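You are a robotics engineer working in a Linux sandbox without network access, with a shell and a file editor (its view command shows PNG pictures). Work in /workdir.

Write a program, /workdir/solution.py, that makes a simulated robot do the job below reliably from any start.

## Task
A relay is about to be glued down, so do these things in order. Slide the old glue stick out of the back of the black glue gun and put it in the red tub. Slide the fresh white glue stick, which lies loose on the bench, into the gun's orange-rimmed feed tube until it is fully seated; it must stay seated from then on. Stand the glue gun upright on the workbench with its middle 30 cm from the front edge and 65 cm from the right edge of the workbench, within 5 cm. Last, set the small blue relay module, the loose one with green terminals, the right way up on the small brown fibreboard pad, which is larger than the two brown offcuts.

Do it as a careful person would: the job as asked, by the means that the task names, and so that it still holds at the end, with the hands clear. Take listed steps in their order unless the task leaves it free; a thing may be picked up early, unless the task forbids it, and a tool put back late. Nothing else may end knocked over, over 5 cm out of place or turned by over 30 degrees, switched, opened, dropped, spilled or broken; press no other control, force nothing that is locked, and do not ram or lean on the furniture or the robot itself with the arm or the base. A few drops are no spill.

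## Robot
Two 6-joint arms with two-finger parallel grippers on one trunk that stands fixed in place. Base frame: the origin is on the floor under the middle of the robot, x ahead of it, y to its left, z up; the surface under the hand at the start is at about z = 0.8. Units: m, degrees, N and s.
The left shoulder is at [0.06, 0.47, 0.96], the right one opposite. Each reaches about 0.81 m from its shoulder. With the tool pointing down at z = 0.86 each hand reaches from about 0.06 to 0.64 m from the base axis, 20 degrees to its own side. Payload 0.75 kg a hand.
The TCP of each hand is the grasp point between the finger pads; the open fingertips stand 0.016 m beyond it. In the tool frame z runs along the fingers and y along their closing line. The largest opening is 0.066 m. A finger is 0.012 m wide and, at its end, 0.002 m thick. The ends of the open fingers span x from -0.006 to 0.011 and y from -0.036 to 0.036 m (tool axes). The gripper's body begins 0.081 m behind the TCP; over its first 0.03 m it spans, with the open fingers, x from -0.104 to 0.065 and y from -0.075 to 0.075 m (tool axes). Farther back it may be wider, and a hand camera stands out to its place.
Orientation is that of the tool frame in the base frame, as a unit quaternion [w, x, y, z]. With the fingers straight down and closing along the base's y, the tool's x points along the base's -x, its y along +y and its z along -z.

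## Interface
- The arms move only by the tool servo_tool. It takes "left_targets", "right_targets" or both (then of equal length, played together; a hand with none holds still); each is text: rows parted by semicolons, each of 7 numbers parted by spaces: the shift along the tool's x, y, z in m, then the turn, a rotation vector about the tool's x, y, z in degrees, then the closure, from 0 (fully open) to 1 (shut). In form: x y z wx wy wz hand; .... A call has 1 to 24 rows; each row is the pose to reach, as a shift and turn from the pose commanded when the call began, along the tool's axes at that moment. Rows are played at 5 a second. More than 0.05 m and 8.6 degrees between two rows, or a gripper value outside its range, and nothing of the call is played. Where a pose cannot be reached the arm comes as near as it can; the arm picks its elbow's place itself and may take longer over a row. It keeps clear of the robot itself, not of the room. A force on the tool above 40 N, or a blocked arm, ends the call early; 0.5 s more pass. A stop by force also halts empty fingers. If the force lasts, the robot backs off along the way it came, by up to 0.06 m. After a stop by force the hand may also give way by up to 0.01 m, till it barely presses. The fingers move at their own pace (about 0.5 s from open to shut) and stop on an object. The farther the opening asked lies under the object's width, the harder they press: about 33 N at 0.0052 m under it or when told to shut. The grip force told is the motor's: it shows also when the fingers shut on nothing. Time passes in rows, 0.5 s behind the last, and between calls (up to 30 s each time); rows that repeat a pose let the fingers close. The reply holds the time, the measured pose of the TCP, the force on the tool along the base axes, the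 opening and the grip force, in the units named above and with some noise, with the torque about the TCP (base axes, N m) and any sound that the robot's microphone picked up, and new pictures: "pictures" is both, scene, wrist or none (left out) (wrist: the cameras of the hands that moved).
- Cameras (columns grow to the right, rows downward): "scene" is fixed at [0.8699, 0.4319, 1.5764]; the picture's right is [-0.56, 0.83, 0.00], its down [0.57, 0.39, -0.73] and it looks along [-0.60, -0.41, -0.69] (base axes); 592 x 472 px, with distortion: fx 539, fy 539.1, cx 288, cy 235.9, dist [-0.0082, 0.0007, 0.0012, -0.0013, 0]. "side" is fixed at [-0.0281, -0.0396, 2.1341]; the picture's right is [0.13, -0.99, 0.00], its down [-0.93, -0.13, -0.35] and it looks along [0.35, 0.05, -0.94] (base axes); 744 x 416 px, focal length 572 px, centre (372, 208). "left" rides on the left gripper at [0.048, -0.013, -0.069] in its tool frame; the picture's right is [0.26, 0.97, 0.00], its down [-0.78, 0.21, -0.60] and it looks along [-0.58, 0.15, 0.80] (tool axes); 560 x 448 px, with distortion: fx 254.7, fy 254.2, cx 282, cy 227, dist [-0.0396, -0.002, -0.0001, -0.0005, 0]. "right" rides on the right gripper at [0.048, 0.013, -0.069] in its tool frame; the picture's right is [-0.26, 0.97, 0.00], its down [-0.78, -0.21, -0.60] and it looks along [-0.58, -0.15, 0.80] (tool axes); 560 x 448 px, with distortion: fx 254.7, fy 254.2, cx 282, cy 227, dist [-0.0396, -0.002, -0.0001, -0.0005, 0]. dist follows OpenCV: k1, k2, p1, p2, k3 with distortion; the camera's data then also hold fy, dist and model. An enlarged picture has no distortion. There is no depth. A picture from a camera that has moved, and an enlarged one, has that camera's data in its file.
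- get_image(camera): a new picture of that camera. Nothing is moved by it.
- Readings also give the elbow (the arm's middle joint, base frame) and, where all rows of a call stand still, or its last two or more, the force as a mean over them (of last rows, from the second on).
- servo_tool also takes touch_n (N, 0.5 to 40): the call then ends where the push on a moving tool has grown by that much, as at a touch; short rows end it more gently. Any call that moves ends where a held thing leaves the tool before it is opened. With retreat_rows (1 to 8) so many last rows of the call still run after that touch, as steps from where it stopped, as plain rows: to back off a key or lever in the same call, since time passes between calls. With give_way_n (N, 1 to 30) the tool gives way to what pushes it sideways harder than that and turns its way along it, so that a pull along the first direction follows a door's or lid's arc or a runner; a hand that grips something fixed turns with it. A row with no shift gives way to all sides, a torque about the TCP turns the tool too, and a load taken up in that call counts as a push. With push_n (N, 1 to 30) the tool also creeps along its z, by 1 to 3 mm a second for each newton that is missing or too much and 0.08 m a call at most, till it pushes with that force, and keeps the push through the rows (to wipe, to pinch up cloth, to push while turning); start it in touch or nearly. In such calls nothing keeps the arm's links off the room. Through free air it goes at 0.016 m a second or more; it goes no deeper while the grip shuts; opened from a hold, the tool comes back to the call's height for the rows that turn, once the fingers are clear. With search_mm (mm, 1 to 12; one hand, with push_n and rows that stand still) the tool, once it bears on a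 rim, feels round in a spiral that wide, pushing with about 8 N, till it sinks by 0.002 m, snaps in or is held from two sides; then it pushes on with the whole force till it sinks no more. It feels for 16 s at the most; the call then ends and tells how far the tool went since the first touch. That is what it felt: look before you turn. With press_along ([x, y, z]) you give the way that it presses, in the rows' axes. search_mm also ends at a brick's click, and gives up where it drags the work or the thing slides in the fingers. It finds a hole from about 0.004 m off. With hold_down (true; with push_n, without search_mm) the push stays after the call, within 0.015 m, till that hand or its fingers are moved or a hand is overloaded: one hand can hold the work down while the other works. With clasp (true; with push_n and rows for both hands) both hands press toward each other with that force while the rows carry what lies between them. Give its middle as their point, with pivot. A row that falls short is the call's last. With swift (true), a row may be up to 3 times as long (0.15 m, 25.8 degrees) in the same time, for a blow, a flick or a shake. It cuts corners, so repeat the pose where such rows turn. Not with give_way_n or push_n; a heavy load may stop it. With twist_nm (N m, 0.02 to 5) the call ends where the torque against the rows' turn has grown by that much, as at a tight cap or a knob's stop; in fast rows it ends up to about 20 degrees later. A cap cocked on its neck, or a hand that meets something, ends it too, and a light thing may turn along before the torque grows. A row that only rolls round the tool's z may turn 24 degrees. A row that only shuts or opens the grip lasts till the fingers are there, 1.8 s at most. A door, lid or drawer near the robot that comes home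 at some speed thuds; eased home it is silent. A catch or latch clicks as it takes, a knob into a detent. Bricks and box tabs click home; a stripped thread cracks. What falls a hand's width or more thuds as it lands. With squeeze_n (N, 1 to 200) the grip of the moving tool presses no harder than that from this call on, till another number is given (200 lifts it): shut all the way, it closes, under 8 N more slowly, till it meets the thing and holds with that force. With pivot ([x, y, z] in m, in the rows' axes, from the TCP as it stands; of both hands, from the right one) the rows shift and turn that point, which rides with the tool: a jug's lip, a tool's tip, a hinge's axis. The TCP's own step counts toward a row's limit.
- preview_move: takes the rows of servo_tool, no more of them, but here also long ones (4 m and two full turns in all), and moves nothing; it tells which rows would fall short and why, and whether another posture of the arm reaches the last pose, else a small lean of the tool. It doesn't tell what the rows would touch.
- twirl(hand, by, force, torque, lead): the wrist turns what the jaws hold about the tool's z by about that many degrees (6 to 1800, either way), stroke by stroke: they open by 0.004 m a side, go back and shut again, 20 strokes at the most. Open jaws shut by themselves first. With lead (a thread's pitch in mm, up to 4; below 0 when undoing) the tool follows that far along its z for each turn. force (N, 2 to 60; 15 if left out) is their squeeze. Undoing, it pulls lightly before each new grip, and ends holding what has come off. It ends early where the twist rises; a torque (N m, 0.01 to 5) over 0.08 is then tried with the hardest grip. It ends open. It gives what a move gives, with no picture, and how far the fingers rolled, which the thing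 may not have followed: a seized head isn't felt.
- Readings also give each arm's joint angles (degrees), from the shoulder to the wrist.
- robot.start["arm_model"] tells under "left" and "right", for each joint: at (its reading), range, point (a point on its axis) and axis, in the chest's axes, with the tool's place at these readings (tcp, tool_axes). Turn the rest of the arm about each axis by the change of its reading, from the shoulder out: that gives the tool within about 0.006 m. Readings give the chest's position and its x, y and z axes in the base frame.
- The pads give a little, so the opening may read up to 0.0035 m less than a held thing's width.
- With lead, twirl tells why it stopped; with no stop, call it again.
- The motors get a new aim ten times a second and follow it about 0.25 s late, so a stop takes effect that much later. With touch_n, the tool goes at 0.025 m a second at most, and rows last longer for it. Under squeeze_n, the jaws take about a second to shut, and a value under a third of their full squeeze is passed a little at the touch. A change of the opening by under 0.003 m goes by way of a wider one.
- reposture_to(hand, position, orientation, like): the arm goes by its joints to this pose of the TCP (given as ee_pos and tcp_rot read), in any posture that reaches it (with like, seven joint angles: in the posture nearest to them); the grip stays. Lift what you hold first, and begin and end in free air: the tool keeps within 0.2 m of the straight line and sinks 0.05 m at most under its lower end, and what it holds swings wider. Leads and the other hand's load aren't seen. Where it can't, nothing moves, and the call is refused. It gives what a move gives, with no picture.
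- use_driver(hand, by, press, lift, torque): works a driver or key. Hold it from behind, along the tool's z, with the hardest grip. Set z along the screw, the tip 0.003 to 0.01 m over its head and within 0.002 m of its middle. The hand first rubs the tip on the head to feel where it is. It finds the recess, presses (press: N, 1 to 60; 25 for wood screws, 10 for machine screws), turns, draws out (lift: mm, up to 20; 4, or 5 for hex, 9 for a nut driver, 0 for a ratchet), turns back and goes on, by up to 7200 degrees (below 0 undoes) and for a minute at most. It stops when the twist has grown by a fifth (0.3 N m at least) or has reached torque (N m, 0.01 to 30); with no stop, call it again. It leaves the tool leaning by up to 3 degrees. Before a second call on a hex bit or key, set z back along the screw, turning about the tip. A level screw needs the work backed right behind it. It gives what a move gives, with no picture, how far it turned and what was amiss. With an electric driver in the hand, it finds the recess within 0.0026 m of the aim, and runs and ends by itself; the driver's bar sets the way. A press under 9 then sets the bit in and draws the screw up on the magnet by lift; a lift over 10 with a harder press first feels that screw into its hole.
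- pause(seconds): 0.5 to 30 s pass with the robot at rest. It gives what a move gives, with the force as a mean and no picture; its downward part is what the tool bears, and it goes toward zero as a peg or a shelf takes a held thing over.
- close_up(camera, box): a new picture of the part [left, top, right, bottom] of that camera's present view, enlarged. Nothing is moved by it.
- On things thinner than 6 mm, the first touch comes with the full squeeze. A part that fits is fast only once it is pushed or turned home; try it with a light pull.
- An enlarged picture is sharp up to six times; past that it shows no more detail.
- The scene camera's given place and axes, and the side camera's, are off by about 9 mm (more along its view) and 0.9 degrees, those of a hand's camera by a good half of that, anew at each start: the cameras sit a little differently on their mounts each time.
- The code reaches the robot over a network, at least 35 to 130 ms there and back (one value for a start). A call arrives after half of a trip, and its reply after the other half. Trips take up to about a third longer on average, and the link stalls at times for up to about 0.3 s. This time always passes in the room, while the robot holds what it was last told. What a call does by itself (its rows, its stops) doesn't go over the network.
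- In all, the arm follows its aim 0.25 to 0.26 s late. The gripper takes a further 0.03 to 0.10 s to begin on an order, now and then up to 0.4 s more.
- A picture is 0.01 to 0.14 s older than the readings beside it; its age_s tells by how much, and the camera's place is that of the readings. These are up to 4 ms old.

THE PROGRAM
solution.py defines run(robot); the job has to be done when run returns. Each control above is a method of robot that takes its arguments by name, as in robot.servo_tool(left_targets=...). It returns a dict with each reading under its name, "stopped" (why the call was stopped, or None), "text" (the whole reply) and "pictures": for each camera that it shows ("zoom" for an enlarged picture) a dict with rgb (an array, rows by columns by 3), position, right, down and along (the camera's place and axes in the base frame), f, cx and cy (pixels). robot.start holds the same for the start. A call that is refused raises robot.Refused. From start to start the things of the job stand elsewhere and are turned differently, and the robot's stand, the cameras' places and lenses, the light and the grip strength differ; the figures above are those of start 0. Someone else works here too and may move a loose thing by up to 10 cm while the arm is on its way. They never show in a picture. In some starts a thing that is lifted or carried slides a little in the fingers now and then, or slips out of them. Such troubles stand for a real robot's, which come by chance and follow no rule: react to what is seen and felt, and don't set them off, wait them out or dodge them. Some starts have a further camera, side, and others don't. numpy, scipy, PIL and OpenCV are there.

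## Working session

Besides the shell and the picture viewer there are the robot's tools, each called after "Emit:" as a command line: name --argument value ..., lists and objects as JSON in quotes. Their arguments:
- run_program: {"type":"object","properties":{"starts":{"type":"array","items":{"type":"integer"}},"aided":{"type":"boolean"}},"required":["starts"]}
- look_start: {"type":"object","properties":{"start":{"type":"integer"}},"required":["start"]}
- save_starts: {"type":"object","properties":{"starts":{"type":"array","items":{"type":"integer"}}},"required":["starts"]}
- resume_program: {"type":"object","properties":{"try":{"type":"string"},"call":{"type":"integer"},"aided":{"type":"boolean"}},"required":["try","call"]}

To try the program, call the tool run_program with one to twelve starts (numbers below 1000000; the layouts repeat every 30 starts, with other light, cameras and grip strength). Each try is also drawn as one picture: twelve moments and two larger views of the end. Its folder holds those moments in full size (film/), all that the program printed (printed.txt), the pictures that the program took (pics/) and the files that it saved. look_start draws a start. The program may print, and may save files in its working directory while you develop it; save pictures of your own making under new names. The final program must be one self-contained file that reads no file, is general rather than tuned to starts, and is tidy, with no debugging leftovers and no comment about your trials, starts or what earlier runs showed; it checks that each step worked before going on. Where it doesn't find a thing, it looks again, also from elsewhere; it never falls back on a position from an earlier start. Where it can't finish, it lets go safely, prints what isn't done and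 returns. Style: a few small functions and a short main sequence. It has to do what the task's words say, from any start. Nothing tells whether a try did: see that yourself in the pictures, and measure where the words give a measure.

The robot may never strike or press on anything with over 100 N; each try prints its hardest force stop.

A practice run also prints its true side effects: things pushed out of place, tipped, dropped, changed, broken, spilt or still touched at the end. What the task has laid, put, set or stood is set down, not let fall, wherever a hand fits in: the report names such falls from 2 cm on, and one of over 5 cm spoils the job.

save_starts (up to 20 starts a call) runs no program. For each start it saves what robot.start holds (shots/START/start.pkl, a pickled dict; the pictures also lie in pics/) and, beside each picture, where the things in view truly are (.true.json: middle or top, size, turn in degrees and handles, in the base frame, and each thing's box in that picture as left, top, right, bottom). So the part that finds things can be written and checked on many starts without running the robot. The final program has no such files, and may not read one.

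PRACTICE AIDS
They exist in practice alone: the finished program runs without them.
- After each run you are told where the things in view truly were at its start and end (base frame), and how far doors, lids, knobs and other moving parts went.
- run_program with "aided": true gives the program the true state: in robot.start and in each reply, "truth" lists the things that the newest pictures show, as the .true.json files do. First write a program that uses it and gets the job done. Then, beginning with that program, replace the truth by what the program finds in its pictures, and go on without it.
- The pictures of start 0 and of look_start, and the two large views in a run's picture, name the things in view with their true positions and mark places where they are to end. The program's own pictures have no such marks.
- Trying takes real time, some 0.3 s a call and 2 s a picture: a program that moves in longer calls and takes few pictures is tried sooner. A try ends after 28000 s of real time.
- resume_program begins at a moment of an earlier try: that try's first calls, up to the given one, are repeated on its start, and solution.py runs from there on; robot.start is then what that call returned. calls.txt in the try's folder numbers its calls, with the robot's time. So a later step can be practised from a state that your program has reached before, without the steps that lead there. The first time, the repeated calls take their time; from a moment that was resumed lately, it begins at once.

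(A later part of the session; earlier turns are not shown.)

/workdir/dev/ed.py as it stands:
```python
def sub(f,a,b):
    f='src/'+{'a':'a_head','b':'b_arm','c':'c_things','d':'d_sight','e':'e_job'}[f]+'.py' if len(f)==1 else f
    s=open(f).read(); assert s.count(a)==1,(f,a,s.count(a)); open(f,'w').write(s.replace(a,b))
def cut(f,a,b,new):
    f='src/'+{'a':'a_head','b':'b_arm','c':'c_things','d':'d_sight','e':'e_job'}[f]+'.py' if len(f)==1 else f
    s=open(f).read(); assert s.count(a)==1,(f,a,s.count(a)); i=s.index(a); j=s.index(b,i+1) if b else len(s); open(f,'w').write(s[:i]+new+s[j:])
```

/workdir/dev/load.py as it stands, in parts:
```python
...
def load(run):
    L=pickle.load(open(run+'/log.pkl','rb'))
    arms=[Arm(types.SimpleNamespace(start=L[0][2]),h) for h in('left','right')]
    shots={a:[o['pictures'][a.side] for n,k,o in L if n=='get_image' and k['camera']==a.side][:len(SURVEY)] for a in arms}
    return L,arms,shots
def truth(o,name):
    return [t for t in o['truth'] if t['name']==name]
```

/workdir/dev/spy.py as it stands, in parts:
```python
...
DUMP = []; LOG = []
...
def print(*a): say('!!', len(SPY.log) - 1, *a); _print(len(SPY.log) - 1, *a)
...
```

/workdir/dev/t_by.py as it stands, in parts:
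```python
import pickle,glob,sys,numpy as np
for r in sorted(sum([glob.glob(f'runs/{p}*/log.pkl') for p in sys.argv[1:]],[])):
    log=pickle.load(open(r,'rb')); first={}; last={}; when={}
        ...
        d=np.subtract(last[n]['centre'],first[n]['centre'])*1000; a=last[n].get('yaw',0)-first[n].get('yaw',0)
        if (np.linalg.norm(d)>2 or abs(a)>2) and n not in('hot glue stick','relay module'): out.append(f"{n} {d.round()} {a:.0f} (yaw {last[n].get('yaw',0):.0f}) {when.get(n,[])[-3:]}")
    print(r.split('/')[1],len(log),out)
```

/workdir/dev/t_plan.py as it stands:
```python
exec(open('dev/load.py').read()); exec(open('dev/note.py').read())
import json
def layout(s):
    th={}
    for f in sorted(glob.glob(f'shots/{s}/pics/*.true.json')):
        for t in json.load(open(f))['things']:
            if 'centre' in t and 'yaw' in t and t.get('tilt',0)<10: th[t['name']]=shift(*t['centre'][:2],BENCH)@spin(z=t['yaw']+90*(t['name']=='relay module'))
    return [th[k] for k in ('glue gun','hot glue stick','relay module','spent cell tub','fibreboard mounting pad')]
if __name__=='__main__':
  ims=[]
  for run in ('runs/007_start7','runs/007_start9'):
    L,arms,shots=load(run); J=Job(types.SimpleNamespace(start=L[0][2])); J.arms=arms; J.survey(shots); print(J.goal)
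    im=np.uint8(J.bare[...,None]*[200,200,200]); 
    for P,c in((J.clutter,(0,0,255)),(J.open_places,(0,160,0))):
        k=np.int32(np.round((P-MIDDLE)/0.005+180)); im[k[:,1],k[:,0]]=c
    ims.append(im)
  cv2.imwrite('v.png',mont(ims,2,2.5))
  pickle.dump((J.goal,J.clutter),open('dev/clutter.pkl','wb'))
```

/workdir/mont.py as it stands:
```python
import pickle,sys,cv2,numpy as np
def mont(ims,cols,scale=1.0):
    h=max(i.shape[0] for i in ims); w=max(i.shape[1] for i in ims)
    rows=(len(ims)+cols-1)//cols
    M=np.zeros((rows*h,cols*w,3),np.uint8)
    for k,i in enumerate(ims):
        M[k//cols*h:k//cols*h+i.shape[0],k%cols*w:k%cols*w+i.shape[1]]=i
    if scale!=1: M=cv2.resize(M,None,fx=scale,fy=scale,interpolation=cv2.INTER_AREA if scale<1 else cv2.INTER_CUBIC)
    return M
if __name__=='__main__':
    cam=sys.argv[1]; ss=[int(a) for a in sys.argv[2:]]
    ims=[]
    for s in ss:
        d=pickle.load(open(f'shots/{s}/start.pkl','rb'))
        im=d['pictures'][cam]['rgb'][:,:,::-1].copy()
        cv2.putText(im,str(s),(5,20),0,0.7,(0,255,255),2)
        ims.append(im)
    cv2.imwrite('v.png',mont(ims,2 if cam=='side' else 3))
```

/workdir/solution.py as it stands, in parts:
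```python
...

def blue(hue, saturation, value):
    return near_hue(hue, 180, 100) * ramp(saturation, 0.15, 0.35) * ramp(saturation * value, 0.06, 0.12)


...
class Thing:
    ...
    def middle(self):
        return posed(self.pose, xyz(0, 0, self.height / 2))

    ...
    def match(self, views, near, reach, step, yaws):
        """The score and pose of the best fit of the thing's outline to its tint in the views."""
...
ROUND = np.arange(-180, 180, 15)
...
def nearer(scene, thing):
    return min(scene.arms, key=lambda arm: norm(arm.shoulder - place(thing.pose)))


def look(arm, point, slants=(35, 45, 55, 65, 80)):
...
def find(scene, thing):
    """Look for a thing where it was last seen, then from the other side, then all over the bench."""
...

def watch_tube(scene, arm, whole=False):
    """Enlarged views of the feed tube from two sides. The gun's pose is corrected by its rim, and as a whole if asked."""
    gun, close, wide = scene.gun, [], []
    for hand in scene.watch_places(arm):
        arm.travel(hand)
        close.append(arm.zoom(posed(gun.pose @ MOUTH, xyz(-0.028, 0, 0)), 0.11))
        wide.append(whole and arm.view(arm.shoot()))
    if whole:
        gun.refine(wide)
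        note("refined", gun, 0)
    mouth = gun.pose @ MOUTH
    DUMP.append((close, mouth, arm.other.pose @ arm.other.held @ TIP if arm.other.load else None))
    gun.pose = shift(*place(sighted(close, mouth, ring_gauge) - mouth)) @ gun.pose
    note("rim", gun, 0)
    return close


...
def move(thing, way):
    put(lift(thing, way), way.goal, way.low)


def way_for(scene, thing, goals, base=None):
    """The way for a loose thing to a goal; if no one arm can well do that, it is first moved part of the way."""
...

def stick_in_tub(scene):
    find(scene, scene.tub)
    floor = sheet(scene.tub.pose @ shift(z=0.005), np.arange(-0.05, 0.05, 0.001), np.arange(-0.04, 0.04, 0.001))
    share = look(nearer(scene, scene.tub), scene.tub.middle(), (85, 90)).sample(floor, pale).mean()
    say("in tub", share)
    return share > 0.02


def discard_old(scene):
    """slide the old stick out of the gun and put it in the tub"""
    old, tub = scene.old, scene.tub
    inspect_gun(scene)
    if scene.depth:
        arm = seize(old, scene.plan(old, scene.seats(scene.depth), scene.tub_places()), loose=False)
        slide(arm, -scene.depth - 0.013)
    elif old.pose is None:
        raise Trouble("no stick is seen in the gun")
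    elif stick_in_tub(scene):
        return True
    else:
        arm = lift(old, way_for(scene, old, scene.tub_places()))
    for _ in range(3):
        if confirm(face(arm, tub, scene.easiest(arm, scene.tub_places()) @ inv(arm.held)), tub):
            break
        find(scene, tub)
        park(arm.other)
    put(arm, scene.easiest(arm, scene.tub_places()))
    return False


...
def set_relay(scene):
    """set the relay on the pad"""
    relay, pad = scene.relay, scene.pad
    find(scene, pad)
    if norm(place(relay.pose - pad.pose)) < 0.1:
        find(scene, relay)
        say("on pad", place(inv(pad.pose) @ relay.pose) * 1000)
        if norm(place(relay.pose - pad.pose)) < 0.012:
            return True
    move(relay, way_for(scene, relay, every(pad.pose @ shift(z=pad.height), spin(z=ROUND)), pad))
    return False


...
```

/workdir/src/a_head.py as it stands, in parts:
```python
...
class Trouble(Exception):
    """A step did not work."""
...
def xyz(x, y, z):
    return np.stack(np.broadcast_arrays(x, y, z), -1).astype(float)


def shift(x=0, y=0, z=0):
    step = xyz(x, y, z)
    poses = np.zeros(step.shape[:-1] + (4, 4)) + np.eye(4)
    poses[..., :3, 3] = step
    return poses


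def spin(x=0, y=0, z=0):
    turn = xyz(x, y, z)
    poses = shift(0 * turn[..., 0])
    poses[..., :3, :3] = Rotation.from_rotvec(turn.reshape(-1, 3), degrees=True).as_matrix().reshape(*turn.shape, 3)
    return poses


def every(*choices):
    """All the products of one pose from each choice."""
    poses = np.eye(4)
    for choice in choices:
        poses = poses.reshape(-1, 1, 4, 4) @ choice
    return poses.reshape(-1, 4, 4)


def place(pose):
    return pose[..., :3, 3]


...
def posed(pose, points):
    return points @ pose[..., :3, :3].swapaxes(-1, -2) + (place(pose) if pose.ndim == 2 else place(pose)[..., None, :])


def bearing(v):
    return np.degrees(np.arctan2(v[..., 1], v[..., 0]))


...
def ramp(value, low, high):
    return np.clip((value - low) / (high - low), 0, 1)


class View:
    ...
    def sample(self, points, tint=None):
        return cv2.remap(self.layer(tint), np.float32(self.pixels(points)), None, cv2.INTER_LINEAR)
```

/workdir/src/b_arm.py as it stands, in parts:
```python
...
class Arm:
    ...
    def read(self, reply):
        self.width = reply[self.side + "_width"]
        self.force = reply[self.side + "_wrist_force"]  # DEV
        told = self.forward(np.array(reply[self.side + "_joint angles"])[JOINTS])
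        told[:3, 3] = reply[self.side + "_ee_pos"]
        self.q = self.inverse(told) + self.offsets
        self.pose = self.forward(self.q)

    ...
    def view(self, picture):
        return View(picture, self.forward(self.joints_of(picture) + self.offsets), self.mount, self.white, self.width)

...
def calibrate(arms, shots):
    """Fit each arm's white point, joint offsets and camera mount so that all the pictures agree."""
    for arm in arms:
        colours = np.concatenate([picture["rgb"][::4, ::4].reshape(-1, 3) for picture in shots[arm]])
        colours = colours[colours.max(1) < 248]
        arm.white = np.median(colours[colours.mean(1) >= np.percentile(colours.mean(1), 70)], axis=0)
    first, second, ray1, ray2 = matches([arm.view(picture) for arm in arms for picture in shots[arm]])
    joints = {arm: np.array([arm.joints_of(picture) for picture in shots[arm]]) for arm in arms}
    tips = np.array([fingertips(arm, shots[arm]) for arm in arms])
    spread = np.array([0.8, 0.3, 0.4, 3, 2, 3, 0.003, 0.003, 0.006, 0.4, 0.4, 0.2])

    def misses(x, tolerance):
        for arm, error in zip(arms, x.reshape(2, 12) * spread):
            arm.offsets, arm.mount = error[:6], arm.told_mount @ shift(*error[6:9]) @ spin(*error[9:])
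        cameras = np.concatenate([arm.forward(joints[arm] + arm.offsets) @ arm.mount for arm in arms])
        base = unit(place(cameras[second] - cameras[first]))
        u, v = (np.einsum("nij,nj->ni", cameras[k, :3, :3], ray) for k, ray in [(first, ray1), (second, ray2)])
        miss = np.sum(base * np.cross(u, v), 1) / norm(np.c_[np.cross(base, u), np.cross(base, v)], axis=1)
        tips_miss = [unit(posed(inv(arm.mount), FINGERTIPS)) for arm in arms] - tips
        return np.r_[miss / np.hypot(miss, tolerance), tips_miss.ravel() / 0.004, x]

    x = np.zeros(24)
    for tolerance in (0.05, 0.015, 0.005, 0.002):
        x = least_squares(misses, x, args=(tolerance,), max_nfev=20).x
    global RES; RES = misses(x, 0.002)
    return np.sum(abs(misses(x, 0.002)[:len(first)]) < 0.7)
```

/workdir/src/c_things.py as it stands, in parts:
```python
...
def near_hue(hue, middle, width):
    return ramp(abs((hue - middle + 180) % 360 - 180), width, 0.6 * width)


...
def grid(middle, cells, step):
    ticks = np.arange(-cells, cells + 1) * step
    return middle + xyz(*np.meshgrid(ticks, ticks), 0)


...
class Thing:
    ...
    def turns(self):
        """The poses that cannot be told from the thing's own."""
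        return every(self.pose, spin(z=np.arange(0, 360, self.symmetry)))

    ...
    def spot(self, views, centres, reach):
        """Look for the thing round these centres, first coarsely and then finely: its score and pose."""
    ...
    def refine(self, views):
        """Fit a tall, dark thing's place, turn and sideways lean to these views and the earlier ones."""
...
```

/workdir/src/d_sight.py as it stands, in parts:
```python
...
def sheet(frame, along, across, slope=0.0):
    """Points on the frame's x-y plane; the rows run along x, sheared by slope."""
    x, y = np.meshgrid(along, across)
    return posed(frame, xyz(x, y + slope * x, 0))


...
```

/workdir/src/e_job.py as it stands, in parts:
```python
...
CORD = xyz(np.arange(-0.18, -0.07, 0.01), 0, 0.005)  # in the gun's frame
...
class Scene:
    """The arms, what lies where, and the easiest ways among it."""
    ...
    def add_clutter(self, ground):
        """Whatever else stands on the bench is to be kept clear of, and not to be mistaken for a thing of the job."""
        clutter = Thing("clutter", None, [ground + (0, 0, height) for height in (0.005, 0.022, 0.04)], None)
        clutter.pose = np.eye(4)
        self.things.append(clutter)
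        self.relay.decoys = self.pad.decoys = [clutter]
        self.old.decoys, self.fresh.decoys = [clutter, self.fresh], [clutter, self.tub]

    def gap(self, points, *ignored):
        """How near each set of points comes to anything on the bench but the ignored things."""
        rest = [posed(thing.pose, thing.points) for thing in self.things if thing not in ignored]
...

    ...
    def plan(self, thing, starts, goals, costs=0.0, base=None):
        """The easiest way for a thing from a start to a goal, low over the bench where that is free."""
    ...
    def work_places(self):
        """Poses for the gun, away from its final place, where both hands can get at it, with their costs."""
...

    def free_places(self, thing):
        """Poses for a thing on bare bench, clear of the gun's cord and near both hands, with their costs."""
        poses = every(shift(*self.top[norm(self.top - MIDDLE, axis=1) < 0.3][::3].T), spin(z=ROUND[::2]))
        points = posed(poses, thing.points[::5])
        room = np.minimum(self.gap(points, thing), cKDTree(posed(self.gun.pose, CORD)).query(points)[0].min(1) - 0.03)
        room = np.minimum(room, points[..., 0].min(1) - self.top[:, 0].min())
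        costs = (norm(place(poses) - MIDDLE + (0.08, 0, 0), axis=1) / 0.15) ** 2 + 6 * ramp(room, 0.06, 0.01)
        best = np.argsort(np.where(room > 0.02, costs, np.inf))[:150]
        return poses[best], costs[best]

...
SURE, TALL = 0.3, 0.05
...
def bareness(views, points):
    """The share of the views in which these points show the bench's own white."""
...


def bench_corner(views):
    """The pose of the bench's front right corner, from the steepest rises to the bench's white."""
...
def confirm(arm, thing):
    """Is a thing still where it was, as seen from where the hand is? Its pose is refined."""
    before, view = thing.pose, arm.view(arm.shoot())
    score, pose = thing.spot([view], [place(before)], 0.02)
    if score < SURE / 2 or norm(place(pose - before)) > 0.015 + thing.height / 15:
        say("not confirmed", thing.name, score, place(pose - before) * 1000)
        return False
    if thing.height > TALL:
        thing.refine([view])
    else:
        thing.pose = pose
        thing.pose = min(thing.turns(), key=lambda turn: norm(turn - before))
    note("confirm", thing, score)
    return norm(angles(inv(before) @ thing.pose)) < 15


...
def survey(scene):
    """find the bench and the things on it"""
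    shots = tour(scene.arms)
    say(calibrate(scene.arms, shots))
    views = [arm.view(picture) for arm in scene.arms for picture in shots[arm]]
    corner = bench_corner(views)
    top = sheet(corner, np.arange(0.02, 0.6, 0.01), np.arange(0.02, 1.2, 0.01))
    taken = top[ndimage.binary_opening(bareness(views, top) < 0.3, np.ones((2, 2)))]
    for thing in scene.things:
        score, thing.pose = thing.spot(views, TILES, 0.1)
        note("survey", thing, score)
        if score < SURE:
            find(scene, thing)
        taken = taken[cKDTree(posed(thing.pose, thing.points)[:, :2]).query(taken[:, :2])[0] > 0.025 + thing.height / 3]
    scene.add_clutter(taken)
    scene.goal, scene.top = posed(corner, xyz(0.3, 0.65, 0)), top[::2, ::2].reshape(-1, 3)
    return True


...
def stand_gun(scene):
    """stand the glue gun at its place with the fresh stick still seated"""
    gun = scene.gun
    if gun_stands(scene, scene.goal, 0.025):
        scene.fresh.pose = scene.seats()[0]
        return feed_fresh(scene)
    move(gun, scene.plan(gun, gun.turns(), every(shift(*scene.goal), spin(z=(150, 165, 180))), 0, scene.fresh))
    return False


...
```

View /workdir/v.png

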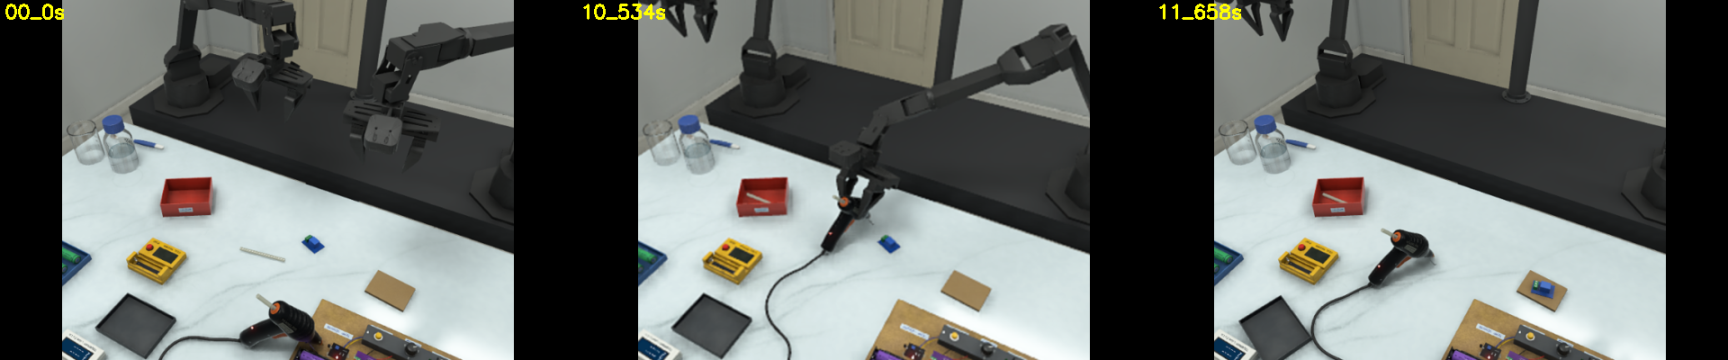

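```bash
cd /workdir && cat > dev/t_ends.py <<'EOF'
import sys,cv2,glob,numpy as np
sys.path.insert(0,'.')
from mont import mont
ims=[]
for r in sorted(sum([glob.glob(f'runs/{p}*') for p in sys.argv[1:]],[])):
    fs=sorted(glob.glob(r+'/film/*.png'))
    a,b=cv2.imread(fs[0]),cv2.imread(fs[-1])
    im=(0.3*a+0.7*b).astype(np.uint8); im=im[im.shape[0]//3:]
    cv2.putText(im,r[5:],(5,20),0,0.7,(0,255,255),2); ims.append(im)
cv2.imwrite('v.png',mont(ims,3,0.9)); print(len(ims))
EOF
python dev/t_ends.py 018 022
```

```text
12
```

View /workdir/v.png

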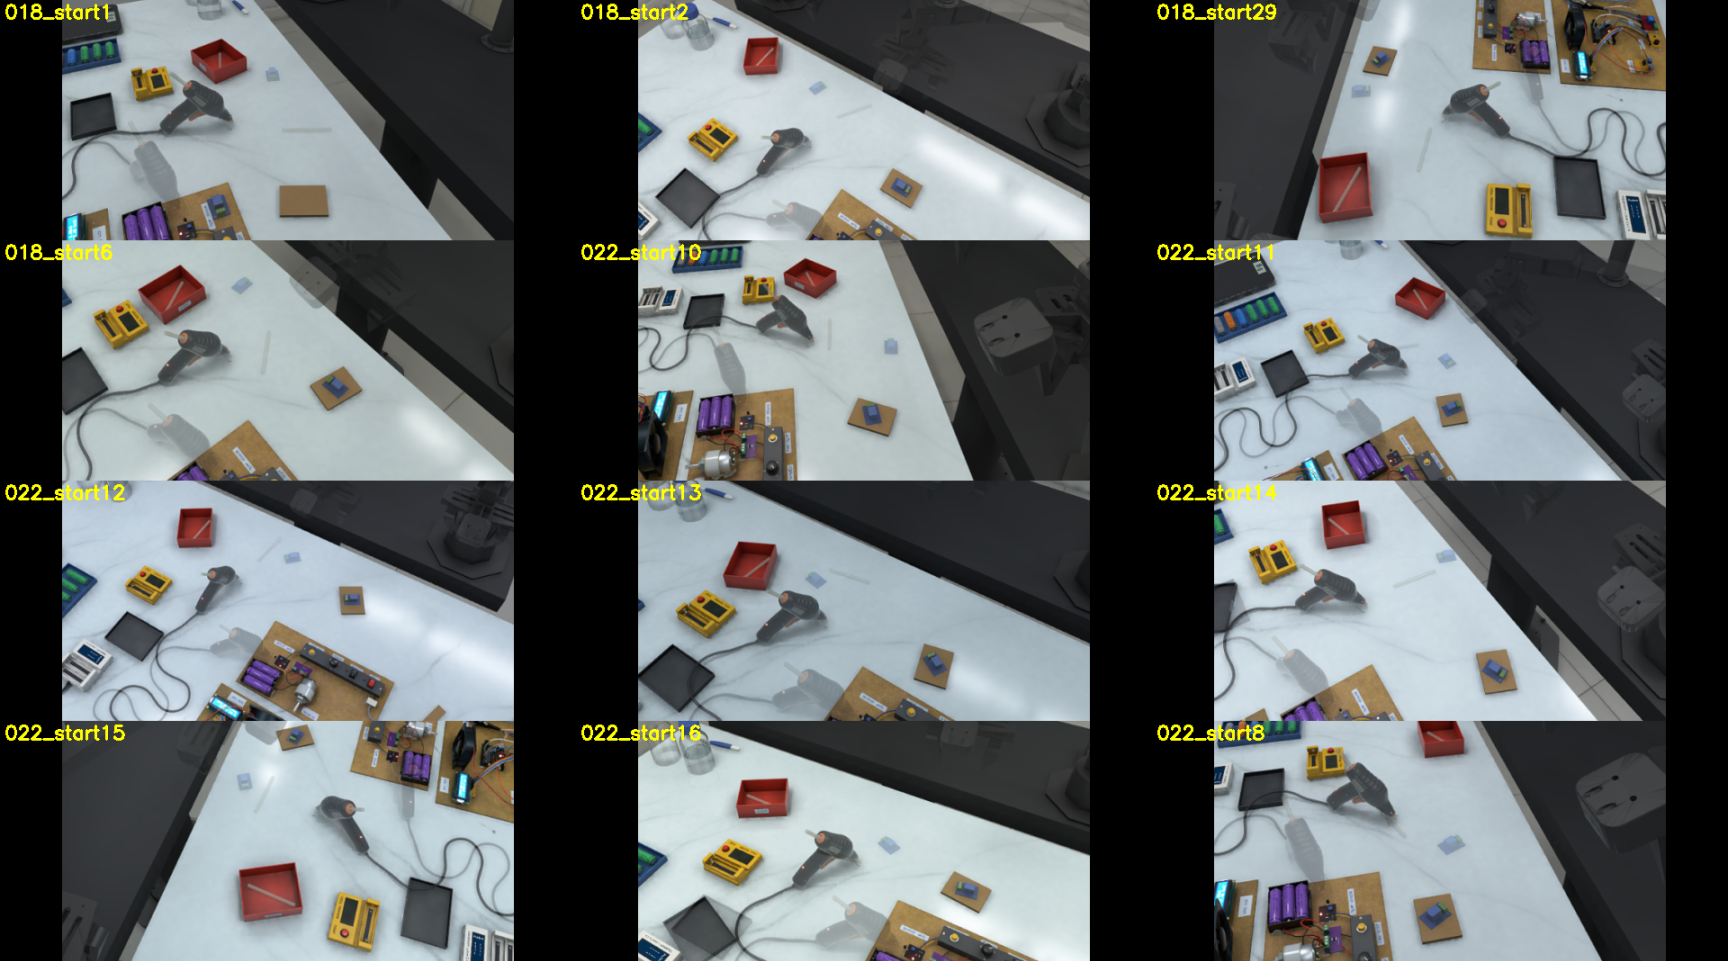

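```bash
cd /workdir && cat dev/t_mock.py dev/load.py dev/ed.py; python - <<'EOF'
import json,glob,numpy as np
for s in (0,1,5,14):
    T={}
    for f in glob.glob(f'/workdir/shots/{s}/**/*.true.json',recursive=True):
        d=json.load(open(f)); d=d if isinstance(d,list) else d.get('things',d)
        for t in d: T[t['name']]=t
    g=np.array(T['glue gun']['centre'])-(0.109,0.131,0)
    print(s,g.round(3))
    if s in(0,14):
        for n,t in T.items():
            c=np.array(t.get('centre',t.get('top')))-g
            if np.linalg.norm(c[:2])<0.42 and max(t.get('size',[0]))>0.06: print('  ',n,c.round(3),t.get('size'),t.get('yaw'))
EOF
```

```text
__name__='x'; exec(open('dev/t_plan.py').read())
g0,c0,o0=pickle.load(open('dev/cl.pkl','rb'))
LOG=[];DUMP=[];OUT=[]
def say(*a):
    if a[0]=='watch cost': OUT.append(f'W{a[1]:.0f}/{a[3]:.1f}')
    if a[0]=='closed': OUT.append(f'{a[1][:3].upper()}{a[2][0]}{a[3]:.0f}{"_" if a[4] else "^"}')
    if a[0]=='direct': OUT.append(f'(d{a[1]:.0f},s{a[3]:.0f})')
def note(*a): pass
peek=note
def play(s,orders):
    s.force=0
    orders=np.array(orders); P=s.forward(np.vstack([s.order,orders])); st=inv(P[:-1])@P[1:]
    if norm(place(st),axis=1).max()>0.05 or norm(angles(st),axis=1).max()>8.6: OUT.append(f'ROW!{norm(place(st),axis=1).max():.3f},{norm(angles(st),axis=1).max():.1f}')
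    if (orders<s.limits[0]).any() or (orders>s.limits[1]).any() or orders[:,4].min()<8 or orders[:,2].min()<25: OUT.append(f'LIM!{sys._getframe(2).f_code.co_name}{orders.min(0).round()}{orders.max(0).round()}')
    s.order=orders[-1]; q=orders.copy()
    for _ in range(4): q=orders-SAG*s.levers(q)
    s.q=q[-1]; s.pose=s.forward(s.q); s.width=s.load.grip.width if s.load else (1-s.closure)*FULL_OPENING
    B=s.body(q); d=cKDTree(s.other.body(s.other.q)).query(B)[0].min()
    if d<0.05: OUT.append(f'ARM!{d:.3f}')
    if sys._getframe(1).f_code.co_name=='travel':
        g=S.gap(B,s.load,None).min()
        if g<0.015 or B[...,2].min()<BENCH+0.015: OUT.append(f'GAP!{sys._getframe(2).f_code.co_name}{g:.3f},{B[...,2].min():.3f}')
Arm.play=play; Arm.anchor=lambda s:None; Arm.shoot=lambda s:None; Arm.zoom=lambda *a:None
Arm.view=lambda s,p:types.SimpleNamespace(sample=lambda *a:np.ones(2))
Thing.spot=lambda s,*a:(1,s.pose); sighted=lambda v,a,*r:a
_sd=inspect_gun; Thing.refine=lambda *a:None
def inspect_gun(scene):
    if scene.depth is None: _sd(scene); scene.depth=DEPTHS.pop(0)
start=pickle.load(open('shots/0/start.pkl','rb'))
for s in map(int,sys.argv[1:]):
    S=Scene(types.SimpleNamespace(start=start)); OUT.clear(); t=time.time(); DEPTHS=[SEAT_DEPTH,0,SEAT_DEPTH,SEAT_DEPTH,SEAT_DEPTH]
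    for th,p in zip((S.gun,S.fresh,S.relay,S.tub,S.pad),layout(s)): th.pose=p
    S.goal=place(S.gun.pose)-(0.109,0.131,0); S.add_clutter((c0+S.goal-g0)[c0[:,2]<0.801])
    S.top=sheet(shift(*S.goal-(0.3,0.65,0)), np.arange(0.02, 0.6, 0.01), np.arange(0.02, 1.2, 0.01))[::2,::2].reshape(-1,3)
    try:
        park(*S.arms)
        for step in (fetch_gun, discard_old, feed_fresh, stand_gun, set_relay, stand_gun):
            for _ in range(6):
                if step(S): break
                S.depth=None
            if step is fetch_gun: OUT.append(f'{place(S.gun.pose)[:2]}{bearing(S.gun.pose[:,0])%360:.0f}')
        let_go(S)
    except Trouble as e: OUT.append('TROUBLE '+str(e))
    print(s,*OUT,f'{time.time()-t:.0f}s',flush=True)
import pickle,types,glob,sys,os,time
os.environ['OMP_NUM_THREADS']='1'
for f in sorted(glob.glob('src/*.py')): exec(compile(open(f).read(),f,'exec'))
np.set_printoptions(suppress=True,linewidth=200,precision=2)
sys.path.insert(0,'.')
from mont import mont
def load(run):
    L=pickle.load(open(run+'/log.pkl','rb'))
    arms=[Arm(types.SimpleNamespace(start=L[0][2]),h) for h in('left','right')]
    shots={a:[o['pictures'][a.side] for n,k,o in L if n=='get_image' and k['camera']==a.side][:len(SURVEY)] for a in arms}
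    return L,arms,shots
def truth(o,name):
    return [t for t in o['truth'] if t['name']==name]
def sub(f,a,b):
    f='src/'+{'a':'a_head','b':'b_arm','c':'c_things','d':'d_sight','e':'e_job'}[f]+'.py' if len(f)==1 else f
    s=open(f).read(); assert s.count(a)==1,(f,a,s.count(a)); open(f,'w').write(s.replace(a,b))
def cut(f,a,b,new):
    f='src/'+{'a':'a_head','b':'b_arm','c':'c_things','d':'d_sight','e':'e_job'}[f]+'.py' if len(f)==1 else f
    s=open(f).read(); assert s.count(a)==1,(f,a,s.count(a)); i=s.index(a); j=s.index(b,i+1) if b else len(s); open(f,'w').write(s[:i]+new+s[j:])
0 [0.51 0.02 0.86]
   hot glue stick [-0.042  0.088 -0.056] [0.1, 0.007, 0.007] -130.0
   spent cell tub [-0.155 -0.252 -0.04 ] [0.11, 0.09, 0.04] 10.0
   glue gun [0.109 0.131 0.   ] [0.146, 0.043, 0.119] 113.0
   workbench [ 0.16  0.24 -0.46] [1.78, 0.92, 0.8] -90.0
   fibreboard mounting pad [-0.165  0.269 -0.057] [0.08, 0.06, 0.006] -96.0
   cell tester [ 0.069 -0.18  -0.045] [0.09, 0.081, 0.03] -90.0
1 [ 0.56 -0.03  0.86]
5 [0.51 0.02 0.86]
14 [0.56 0.02 0.86]
   hot glue stick [-0.18   0.025 -0.056] [0.1, 0.007, 0.007] 174.0
   spent cell tub [-0.11  -0.194 -0.04 ] [0.11, 0.09, 0.04] 71.0
   glue gun [0.109 0.131 0.   ] [0.146, 0.043, 0.119] 113.0
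   workbench [ 0.16  0.24 -0.46] [1.78, 0.92, 0.8] -90.0
   fibreboard mounting pad [-0.202  0.292 -0.057] [0.08, 0.06, 0.006] -113.0
   cell tester [ 0.069 -0.18  -0.045] [0.09, 0.081, 0.03] -90.0
```

```bash
cd /workdir && cat > dev/t_yaw.py <<'EOF'
__name__='x'; exec(open('dev/t_plan.py').read())
g0,c0,o0=pickle.load(open('dev/cl.pkl','rb'))
start=pickle.load(open('shots/0/start.pkl','rb'))
Y=np.array([150,165,172,180,188,195,210])
for s in range(30):
    S=Scene(types.SimpleNamespace(start=start))
    for th,p in zip((S.gun,S.fresh,S.relay,S.tub,S.pad),layout(s)): th.pose=p
    S.goal=place(S.gun.pose)-(0.109,0.131,0); S.add_clutter((c0+S.goal-g0)[c0[:,2]<0.801])
    S.top=sheet(shift(*S.goal-(0.3,0.65,0)), np.arange(0.02, 0.6, 0.01), np.arange(0.02, 1.2, 0.01))[::2,::2].reshape(-1,3)
    w=S.plan(S.gun,S.gun.turns(),*S.work_places(),S.fresh); S.gun.pose=w.goal
    G=every(shift(*S.goal),spin(z=Y))
    W=[S.plan(S.gun,S.gun.turns(),g[None],0,S.fresh) for g in G]
    print(s,S.goal[:2],place(w.goal)[:2],round(bearing(w.goal[:,0])%360),' '.join(f'{w.cost:5.1f}{w.arm.side[0]}{"_" if w.low else "^"}' for w in W))
    if s==0: print(S.gap(posed(G,xyz(np.arange(-0.26,-0.07,0.01),0,0.005)),S.gun,S.fresh)*1000)
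EOF
timeout 500 python dev/t_yaw.py
```

```text
0 [0.51 0.02] [0.39 0.01] 165   0.7l_   0.6l_   0.6l_   1.0l_   2.1r_   2.3r_   2.4r_
[ 0.53  5.5  36.01   inf   inf   inf  4.83]
1 [ 0.56 -0.03] [0.42 0.02] 165   3.3l_   2.8r_   3.0r_   2.9r_   3.0r_   3.0r_   3.2r_
2 [ 0.51 -0.08] [0.39 0.03] 165   1.7r_   1.7r_   1.6r_   2.0r_   2.3r_   2.5r_   2.4r_
3 [ 0.51 -0.03] [0.41 0.02] 165   1.6l_   1.4l_   2.0r_   1.9r_   2.2r_   2.3r_   2.2r_
4 [ 0.51 -0.03] [0.41 0.02] 165   1.6l_   1.5l_   2.0r_   1.9r_   2.2r_   2.3r_   2.2r_
5 [0.51 0.02] [0.41 0.01] 165   0.8l_   0.7l_   0.7l_   1.0l_   2.2l_   2.5r_   2.7r_
6 [0.56 0.02] [0.42 0.03] 165   1.7l_   1.6l_   1.5l_   2.7l_   4.2l_   5.3r_   5.1r_
7 [ 0.51 -0.08] [0.39 0.03] 165   1.7r_   1.7r_   1.6r_   2.0r_   2.3r_   2.5r_   2.4r_
8 [ 0.51 -0.08] [0.49 0.01] 165   2.3r_   2.4r_   3.1r_   3.6r_   4.2r_   4.1r_   3.3r_
9 [ 0.56 -0.03] [0.42 0.02] 165   3.3l_   2.8r_   3.0r_   2.9r_   3.0r_   3.0r_   3.2r_
10 [ 0.56 -0.03] [0.46 0.04] 165   3.4l_   3.9r_   4.2r_   5.1r_   5.1r_   5.0r_   5.1r_
11 [ 0.51 -0.08] [ 0.47 -0.01] 165   1.7r_   1.5r_   1.4r_   2.0r_   2.3r_   2.6r_   2.4r_
12 [ 0.51 -0.03] [0.45 0.04] 165   1.6l_   1.8l_   2.6l_   3.8r_   4.0r_   4.1r_   3.6r_
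13 [ 0.51 -0.03] [0.43 0.04] 165   1.6l_   1.6l_   2.4l_   3.1r_   3.4r_   3.4r_   3.0r_
14 [0.56 0.02] [0.42 0.03] 165   1.7l_   1.6l_   1.6l_   2.8l_   4.2l_   5.3r_   5.1r_
15 [ 0.51 -0.03] [0.47 0.04] 165   1.7l_   1.9l_   2.7l_   4.7r_   5.1r_   5.1r_   4.6r_
16 [0.51 0.02] [0.39 0.01] 165   0.7l_   0.6l_   0.6l_   1.0l_   2.1r_   2.3r_   2.4r_
17 [ 0.51 -0.08] [0.39 0.03] 165   1.7r_   1.7r_   1.6r_   2.0r_   2.3r_   2.5r_   2.4r_
18 [ 0.56 -0.03] [0.36 0.08] 180   3.0l_   2.7l_   3.0r_   2.7r_   3.0r_   3.1r_   3.3r_
19 [ 0.51 -0.03] [0.45 0.06] 165   1.5l_   1.8l_   2.6l_   5.1l_   6.2r_   6.2r_   5.7r_
20 [ 0.51 -0.03] [0.41 0.02] 165   1.6l_   1.4l_   2.0r_   1.9r_   2.2r_   2.3r_   2.2r_
21 [ 0.56 -0.03] [0.46 0.04] 165   3.4l_   3.9r_   4.2r_   5.1r_   5.1r_   5.0r_   5.1r_
22 [ 0.51 -0.03] [0.41 0.04] 165   1.5l_   1.5l_   2.3l_   2.7r_   3.0r_   3.0r_   2.6r_
23 [0.56 0.02] [0.46 0.07] 165   1.6l_   2.0l_   2.1l_   3.2l_   5.9l_   6.8l_   9.1r_
24 [0.51 0.02] [0.41 0.07] 180   0.7l_   0.6l_   0.5l_   0.9l_   1.1l_   1.7l_   3.6r_
25 [ 0.51 -0.03] [0.47 0.06] 165   1.6l_   2.1l_   2.9l_   5.4l_   6.3l_  12.8l^   8.4r_
26 [ 0.51 -0.03] [0.43 0.02] 165   1.7l_   1.5l_   2.3r_   2.3r_   2.7r_   2.8r_   2.4r_
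27 [ 0.51 -0.08] [0.51 0.01] 165   2.7r_   2.7r_   3.9r_   4.7r_   5.2r_   5.1r_   4.2r_
28 [0.51 0.02] [ 0.43 -0.01] 165   1.1l_   0.8l_   0.8l_   1.2l_   2.1r_   2.2r_   2.4r_
29 [ 0.51 -0.03] [0.43 0.02] 165   1.7l_   1.5l_   2.3r_   2.3r_   2.7r_   2.8r_   2.4r_
```

```bash
cd /workdir && rm -rf old3 && cp -r src old3 && grep -h -E '^[0-9]+$' runs/*/say.txt | sort -n | head -5 | tr '\n' ' '; python - <<'EOF'
exec(open('dev/ed.py').read())
sub('e','''    def free_places(self, thing):
''','''    def final_places(self):
        """Poses for the gun at its final place, with a charge where its stiff cord would push against something."""
        poses = every(shift(*self.goal), spin(z=range(150, 201, 5)))
        return poses, 10 * ramp(self.gap(posed(poses, 1.5 * CORD), self.gun, self.fresh), 0.06, 0)

    def free_places(self, thing):
''')
sub('e','''every(shift(*scene.goal), spin(z=(150, 165, 180))), 0, scene.fresh))''','''*scene.final_places(), scene.fresh))''')
sub('e','    say(calibrate(scene.arms, shots))\n','    calibrate(scene.arms, shots)\n')
sub('b','''    global RES; RES = misses(x, 0.002)
    return np.sum(abs(misses(x, 0.002)[:len(first)]) < 0.7)
''','''    if np.sum(abs(misses(x, 0.002)[:len(first)]) < 0.7) < 60:
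        raise Trouble("the hand cameras' pictures do not agree")
''')
sub('e','''    if thing.height > TALL:
        thing.refine([view])
    else:
        thing.pose = pose
        thing.pose = min(thing.turns(), key=lambda turn: norm(turn - before))
''','''    if thing.height > TALL:
        thing.refine([view])
    else:
        thing.pose = min(pose @ inv(before) @ thing.turns(), key=lambda turn: norm(turn - before))
''')
EOF
cat > dev/t_green.py <<'EOF'
exec(open('dev/load.py').read())
say=note=lambda *a:None
def green(hue, saturation, value):
    return near_hue(hue, 135, 45) * ramp(saturation, 0.25, 0.4) * ramp(value, 0.1, 0.2)
ims=[]
for r in sorted(glob.glob('runs/022*')):
    L,arms,shots=load(r); calibrate(arms,shots)
    views=[a.view(p) for a in arms for p in shots[a]]
    S=Scene(types.SimpleNamespace(start=L[0][2])); corner=bench_corner(views)
    top = sheet(corner, np.arange(0.02, 0.6, 0.01), np.arange(0.02, 1.2, 0.01))
    taken = top[ndimage.binary_opening(bareness(views, top) < 0.3, np.ones((2, 2)))]
    S.goal=posed(corner,xyz(.3,.65,0)); S.gun.pose=shift(*S.goal+(0.109,0.131,0))@spin(z=113)
    taken = taken[cKDTree(posed(S.gun.pose, S.gun.points)[:, :2]).query(taken[:, :2])[0] > 0.025 + S.gun.height / 3]
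    S.things=[S.gun]; S.add_clutter(taken); print(r,S.final_places()[1])
    n,k,o=[l for l in L if l[0]=='get_image' and truth(l[2],'relay module')and abs(truth(l[2],'relay module')[0]['centre'][2]-0.814)<0.001][1]
    a=[a for a in arms if a.side==k['camera']][0]; v=a.view(o['pictures'][a.side]); c=np.array(truth(o,'relay module')[0]['centre'])
    g=grid(c,30,0.001); print('   green',v.sample(g,green).mean(), S.relay.spot([v],[c],0.05)[0])
    ims+=[cv2.resize(np.uint8(np.clip(v.sample(g)[...,::-1]*255,0,255)),(200,200)),cv2.resize(np.uint8(v.sample(g,green)*255)[...,None].repeat(3,2),(200,200))]
cv2.imwrite('v.png',mont(ims,8,1))
EOF
timeout 560 python dev/t_green.py
```

```text
535 562 585 608 608 runs/022_start10 [9.45 9.53 9.37 9.   5.69 2.   0.   0.   0.   0.   3.68]
   green 0.012720514 0.0
runs/022_start11 [9.45 9.53 9.37 9.   5.69 2.   0.   0.   0.   0.   3.68]
   green 0.017904058 0.0
runs/022_start12 [9.45 9.53 9.49 9.56 7.57 3.73 0.   0.   0.   0.   0.36]
   green 0.005261715 0.0
runs/022_start13 [9.45 9.53 9.37 9.   5.69 2.   0.   0.   0.   0.   2.02]
   green 0.009798801 0.0
runs/022_start14 [9.49 9.47 9.57 9.37 6.78 3.48 0.52 0.   0.   0.   1.27]
   green 0.012127791 0.0
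runs/022_start15 [9.3  9.47 9.52 9.29 6.2  2.78 0.   0.   0.   0.   2.77]
   green 0.0060499064 0.0
runs/022_start16 [9.45 9.53 9.37 8.69 5.31 1.81 0.   0.   0.   0.   3.68]
   green 0.018831283 0.0
runs/022_start8 [9.45 9.53 9.37 9.   5.69 2.   0.   0.   0.   0.   2.02]
   green 0.0097228205 0.0
```

View /workdir/v.png

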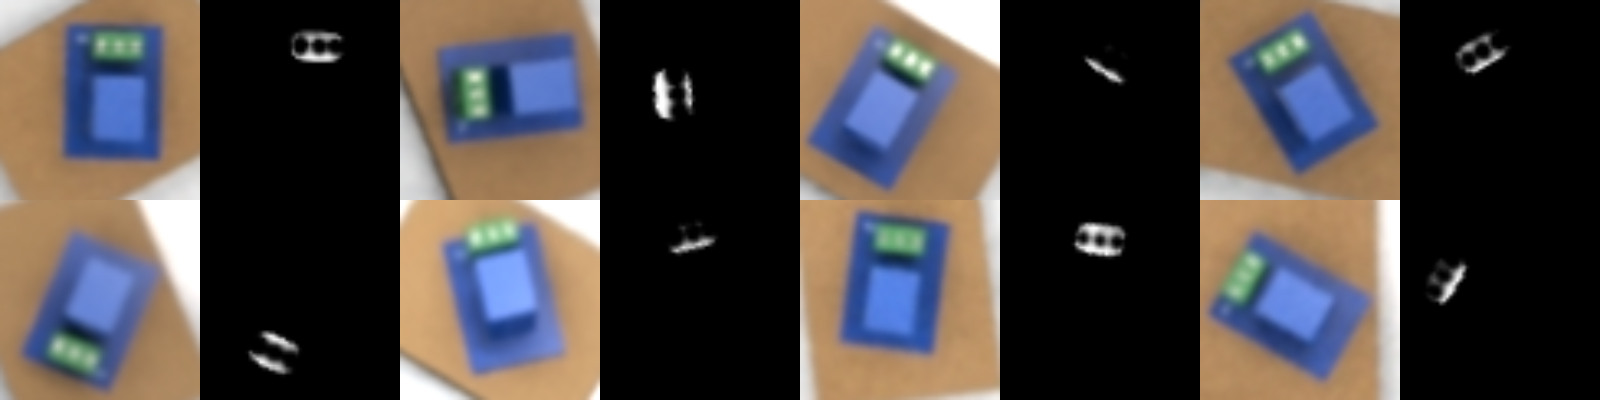

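```bash
cd /workdir && python - <<'EOF'
exec(open('dev/ed.py').read())
sub('c','''def blue(hue''','''def green(hue, saturation, value):
    return near_hue(hue, 135, 55) * ramp(saturation, 0.12, 0.25) * ramp(value, 0.1, 0.2)


def blue(hue''')
cut('e','def stick_in_tub(scene):','def discard_old','''def stick_in_tub(scene):
    find(scene, scene.tub)
    return tint_share(scene, scene.tub, pale) > 0.02


''')
sub('e','''def watch_tube(scene''','''def tint_share(scene, thing, tint):
    """The share of a thing's floor that shows a tint when seen from straight above."""
    floor = sheet(thing.pose @ shift(z=0.005), *np.linspace(-0.9, 0.9, 100) * thing.points.max(0)[:2, None])
    return look(nearer(scene, thing), thing.middle(), (85, 90)).sample(floor, tint).mean()


def watch_tube(scene''')
sub('e','''        if norm(place(relay.pose - pad.pose)) < 0.012:
            return True
    move(relay, way_for(scene, relay, every(pad.pose @ shift(z=pad.height), spin(z=ROUND)), pad))
    return False
''','''    if norm(place(relay.pose - pad.pose)) > 0.012:
        move(relay, way_for(scene, relay, every(pad.pose @ shift(z=pad.height), spin(z=ROUND)), pad))
        return False
    if tint_share(scene, pad, green) < 0.005:
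        raise Trouble("its green terminals are not seen on top")
    return True
''')
sub('e','"""set the relay on the pad"""','"""set the relay the right way up on the pad"""')
EOF
cat >> dev/spy.py <<'EOF'
_ts = tint_share
def tint_share(scene, thing, tint):
    r = _ts(scene, thing, tint); say('share', thing.name, r); return r
EOF
cat > final.py <<'EOF'
import re,glob
s=''.join(open(f).read() for f in sorted(glob.glob('src/*.py')))
out=[l for l in s.split('\n') if not re.match(r'\s*(say|note|peek|DUMP\.append)\(',l) and not l.endswith('# DEV')]
open('solution.py','w').write('\n'.join(out).rstrip('\n')+'\n')
EOF
python final.py && python -m py_compile solution.py && wc solution.py && grep -n -E '\b(say|note|peek|DUMP|DEV|truth|RES)\b' solution.py; python -m pyflakes solution.py 2>&1 | head; python - <<'EOF'
import ast,re,collections,builtins
s=open('/workdir/solution.py').read(); t=ast.parse(s)
c=collections.Counter(re.findall(r'[A-Za-z_]\w*',s))
names=set()
for n in ast.walk(t):
    if isinstance(n,(ast.FunctionDef,ast.ClassDef)): names.add(n.name)
    if isinstance(n,ast.Name) and isinstance(n.ctx,ast.Store): names.add(n.id)
    if isinstance(n,ast.Attribute) and isinstance(n.ctx,ast.Store): names.add(n.attr)
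    if isinstance(n,ast.alias): names.add(n.asname or n.name)
    if isinstance(n,ast.arg): names.add(n.arg)
print('once',[n for n in names if c[n]==1])
print('undefined',{n.id for n in ast.walk(t) if isinstance(n,ast.Name)}-names-set(dir(builtins)))
print('long',[(i+1,len(l)) for i,l in enumerate(s.split('\n')) if len(l)>125])
EOF
timeout 300 python dev/t_mock.py 0 19 25
```

```text
 1116  5983 51043 solution.py
python3.13: No module named pyflakes
once []
undefined {'trouble'}
long [(512, 126), (562, 126)]
0 GLUl2_ W6/0.5 [0.39 0.01]165 OLDr11^ W6/0.5 FREl9^ W7/0.5 W7/0.5 W5/0.5 GLUl1_ W5/0.3 RELl1_ W5/0.3 3s
19 GLUl3_ W5/0.3 [0.45 0.06]165 OLDr11^ W5/0.3 FREl8^ W7/0.3 W8/0.5 W5/0.3 GLUl5_ W5/0.3 RELl2_ W5/0.3 3s
25 GLUl4_ W5/0.3 [0.47 0.06]165 OLDr11^ W5/0.3 FREr10^ W6/0.5 W6/0.5 W6/0.5 W6/0.5 W6/0.5 W6/0.5 W6/0.5 W6/0.5 W6/0.5 W6/0.5 TROUBLE the fresh stick does not find the feed tube 4s
```

```bash
cd /workdir && sed "s/    if a\[0\]=='direct'/    if a[0].strip() in ('creep','entered'): print(*a)\n    if a[0]=='direct'/" dev/t_mock.py > /tmp/m.py && timeout 200 python /tmp/m.py 25 19 | cut -c1-200
```

```text
   creep 0.004 miss [ 0.55 -0.06  0.44] bias [ 0.63  1.03 12.4 ] left [ 0.55 -0.06  0.44] 0
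   creep 0.004 miss [ 0.14 -0.19  0.22] bias [ 1.72 -2.62 13.64] left [ 0.14 -0.19  0.22] 0
   creep 0.004 miss [-0.1   0.02  1.19] bias [-1.23 -0.21 12.24] left [-0.1   0.02  1.19] 0
   creep 0.004 miss [0.19 0.11 0.1 ] bias [3.65 1.61 7.27] left [0.19 0.11 0.1 ] 0
   creep 0.004 miss [-0.01  0.13  0.73] bias [-0.97  0.55  8.28] left [-0.01  0.13  0.73] 0
   creep 0.002 miss [  1.22  -0.56 -13.13] bias [ 0.49 -0.22 -5.25] left [-14.52   4.68 -35.73] 0
   entered [-29.66  -0.22   9.13]
   creep 0.002 miss [  1.22  -0.56 -13.13] bias [ 0.49 -0.22 -5.25] left [-14.52   4.68 -35.73] 0
   entered [-29.66  -0.22   9.13]
   creep 0.002 miss [  1.22  -0.56 -13.13] bias [ 0.49 -0.22 -5.25] left [-14.52   4.68 -35.73] 0
   entered [-29.66  -0.22   9.13]
   creep 0.002 miss [  1.22  -0.56 -13.13] bias [ 0.49 -0.22 -5.25] left [-14.52   4.68 -35.73] 0
   entered [-29.66  -0.22   9.13]
   creep 0.002 miss [  1.22  -0.56 -13.13] bias [ 0.49 -0.22 -5.25] left [-14.52   4.68 -35.73] 0
   entered [-29.66  -0.22   9.13]
25 GLUl4_ W5/0.3 [0.47 0.06]165 OLDr11^ W5/0.3 FREr10^ W6/0.5 W6/0.5 W6/0.5 W6/0.5 W6/0.5 W6/0.5 W6/0.5 W6/0.5 W6/0.5 W6/0.5 TROUBLE the fresh stick does not find the feed tube 4s
   creep 0.004 miss [ 0.55 -0.06  0.44] bias [ 0.63  1.03 12.4 ] left [ 0.55 -0.06  0.44] 0
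   creep 0.004 miss [ 0.13 -0.2   0.21] bias [ 1.64 -2.69 13.1 ] left [ 0.13 -0.2   0.21] 0
   creep 0.004 miss [-0.1   0.01  1.15] bias [-1.22 -0.29 11.81] left [-0.1   0.01  1.15] 0
   creep 0.004 miss [0.21 0.13 0.17] bias [ 3.74  2.01 10.89] left [0.21 0.13 0.17] 0
   creep 0.004 miss [-0.56  0.91 -0.26] bias [ 0.19 -3.79 10.38] left [-0.56  0.91 -0.26] 0
   creep 0.002 miss [-0.05  0.    0.09] bias [ 0.93  0.86 -9.77] left [ 0.94 -0.59 -0.64] 0
   entered [ 8.04 -0.01 -0.09]
   creep 0.004 miss [ 0.05 -0.13  0.23] bias [-1.16  0.3   8.4 ] left [ 0.05 -0.13  0.23] 0
   creep 0.004 miss [ 0.12 -0.2   0.29] bias [ 1.25 -2.39 17.1 ] left [ 0.12 -0.2   0.29] 0
   creep 0.004 miss [ 0.07 -0.14  0.47] bias [ 0.03 -0.32 11.18] left [ 0.07 -0.14  0.47] 0
   creep 0.004 miss [ 0.14 -0.18  0.11] bias [ 2.15 -3.39  7.75] left [ 0.14 -0.18  0.11] 0
19 GLUl3_ W5/0.3 [0.45 0.06]165 OLDr11^ W5/0.3 FREl8^ W7/0.3 W8/0.5 W5/0.3 GLUl5_ W5/0.3 RELl2_ W5/0.3 3s
```

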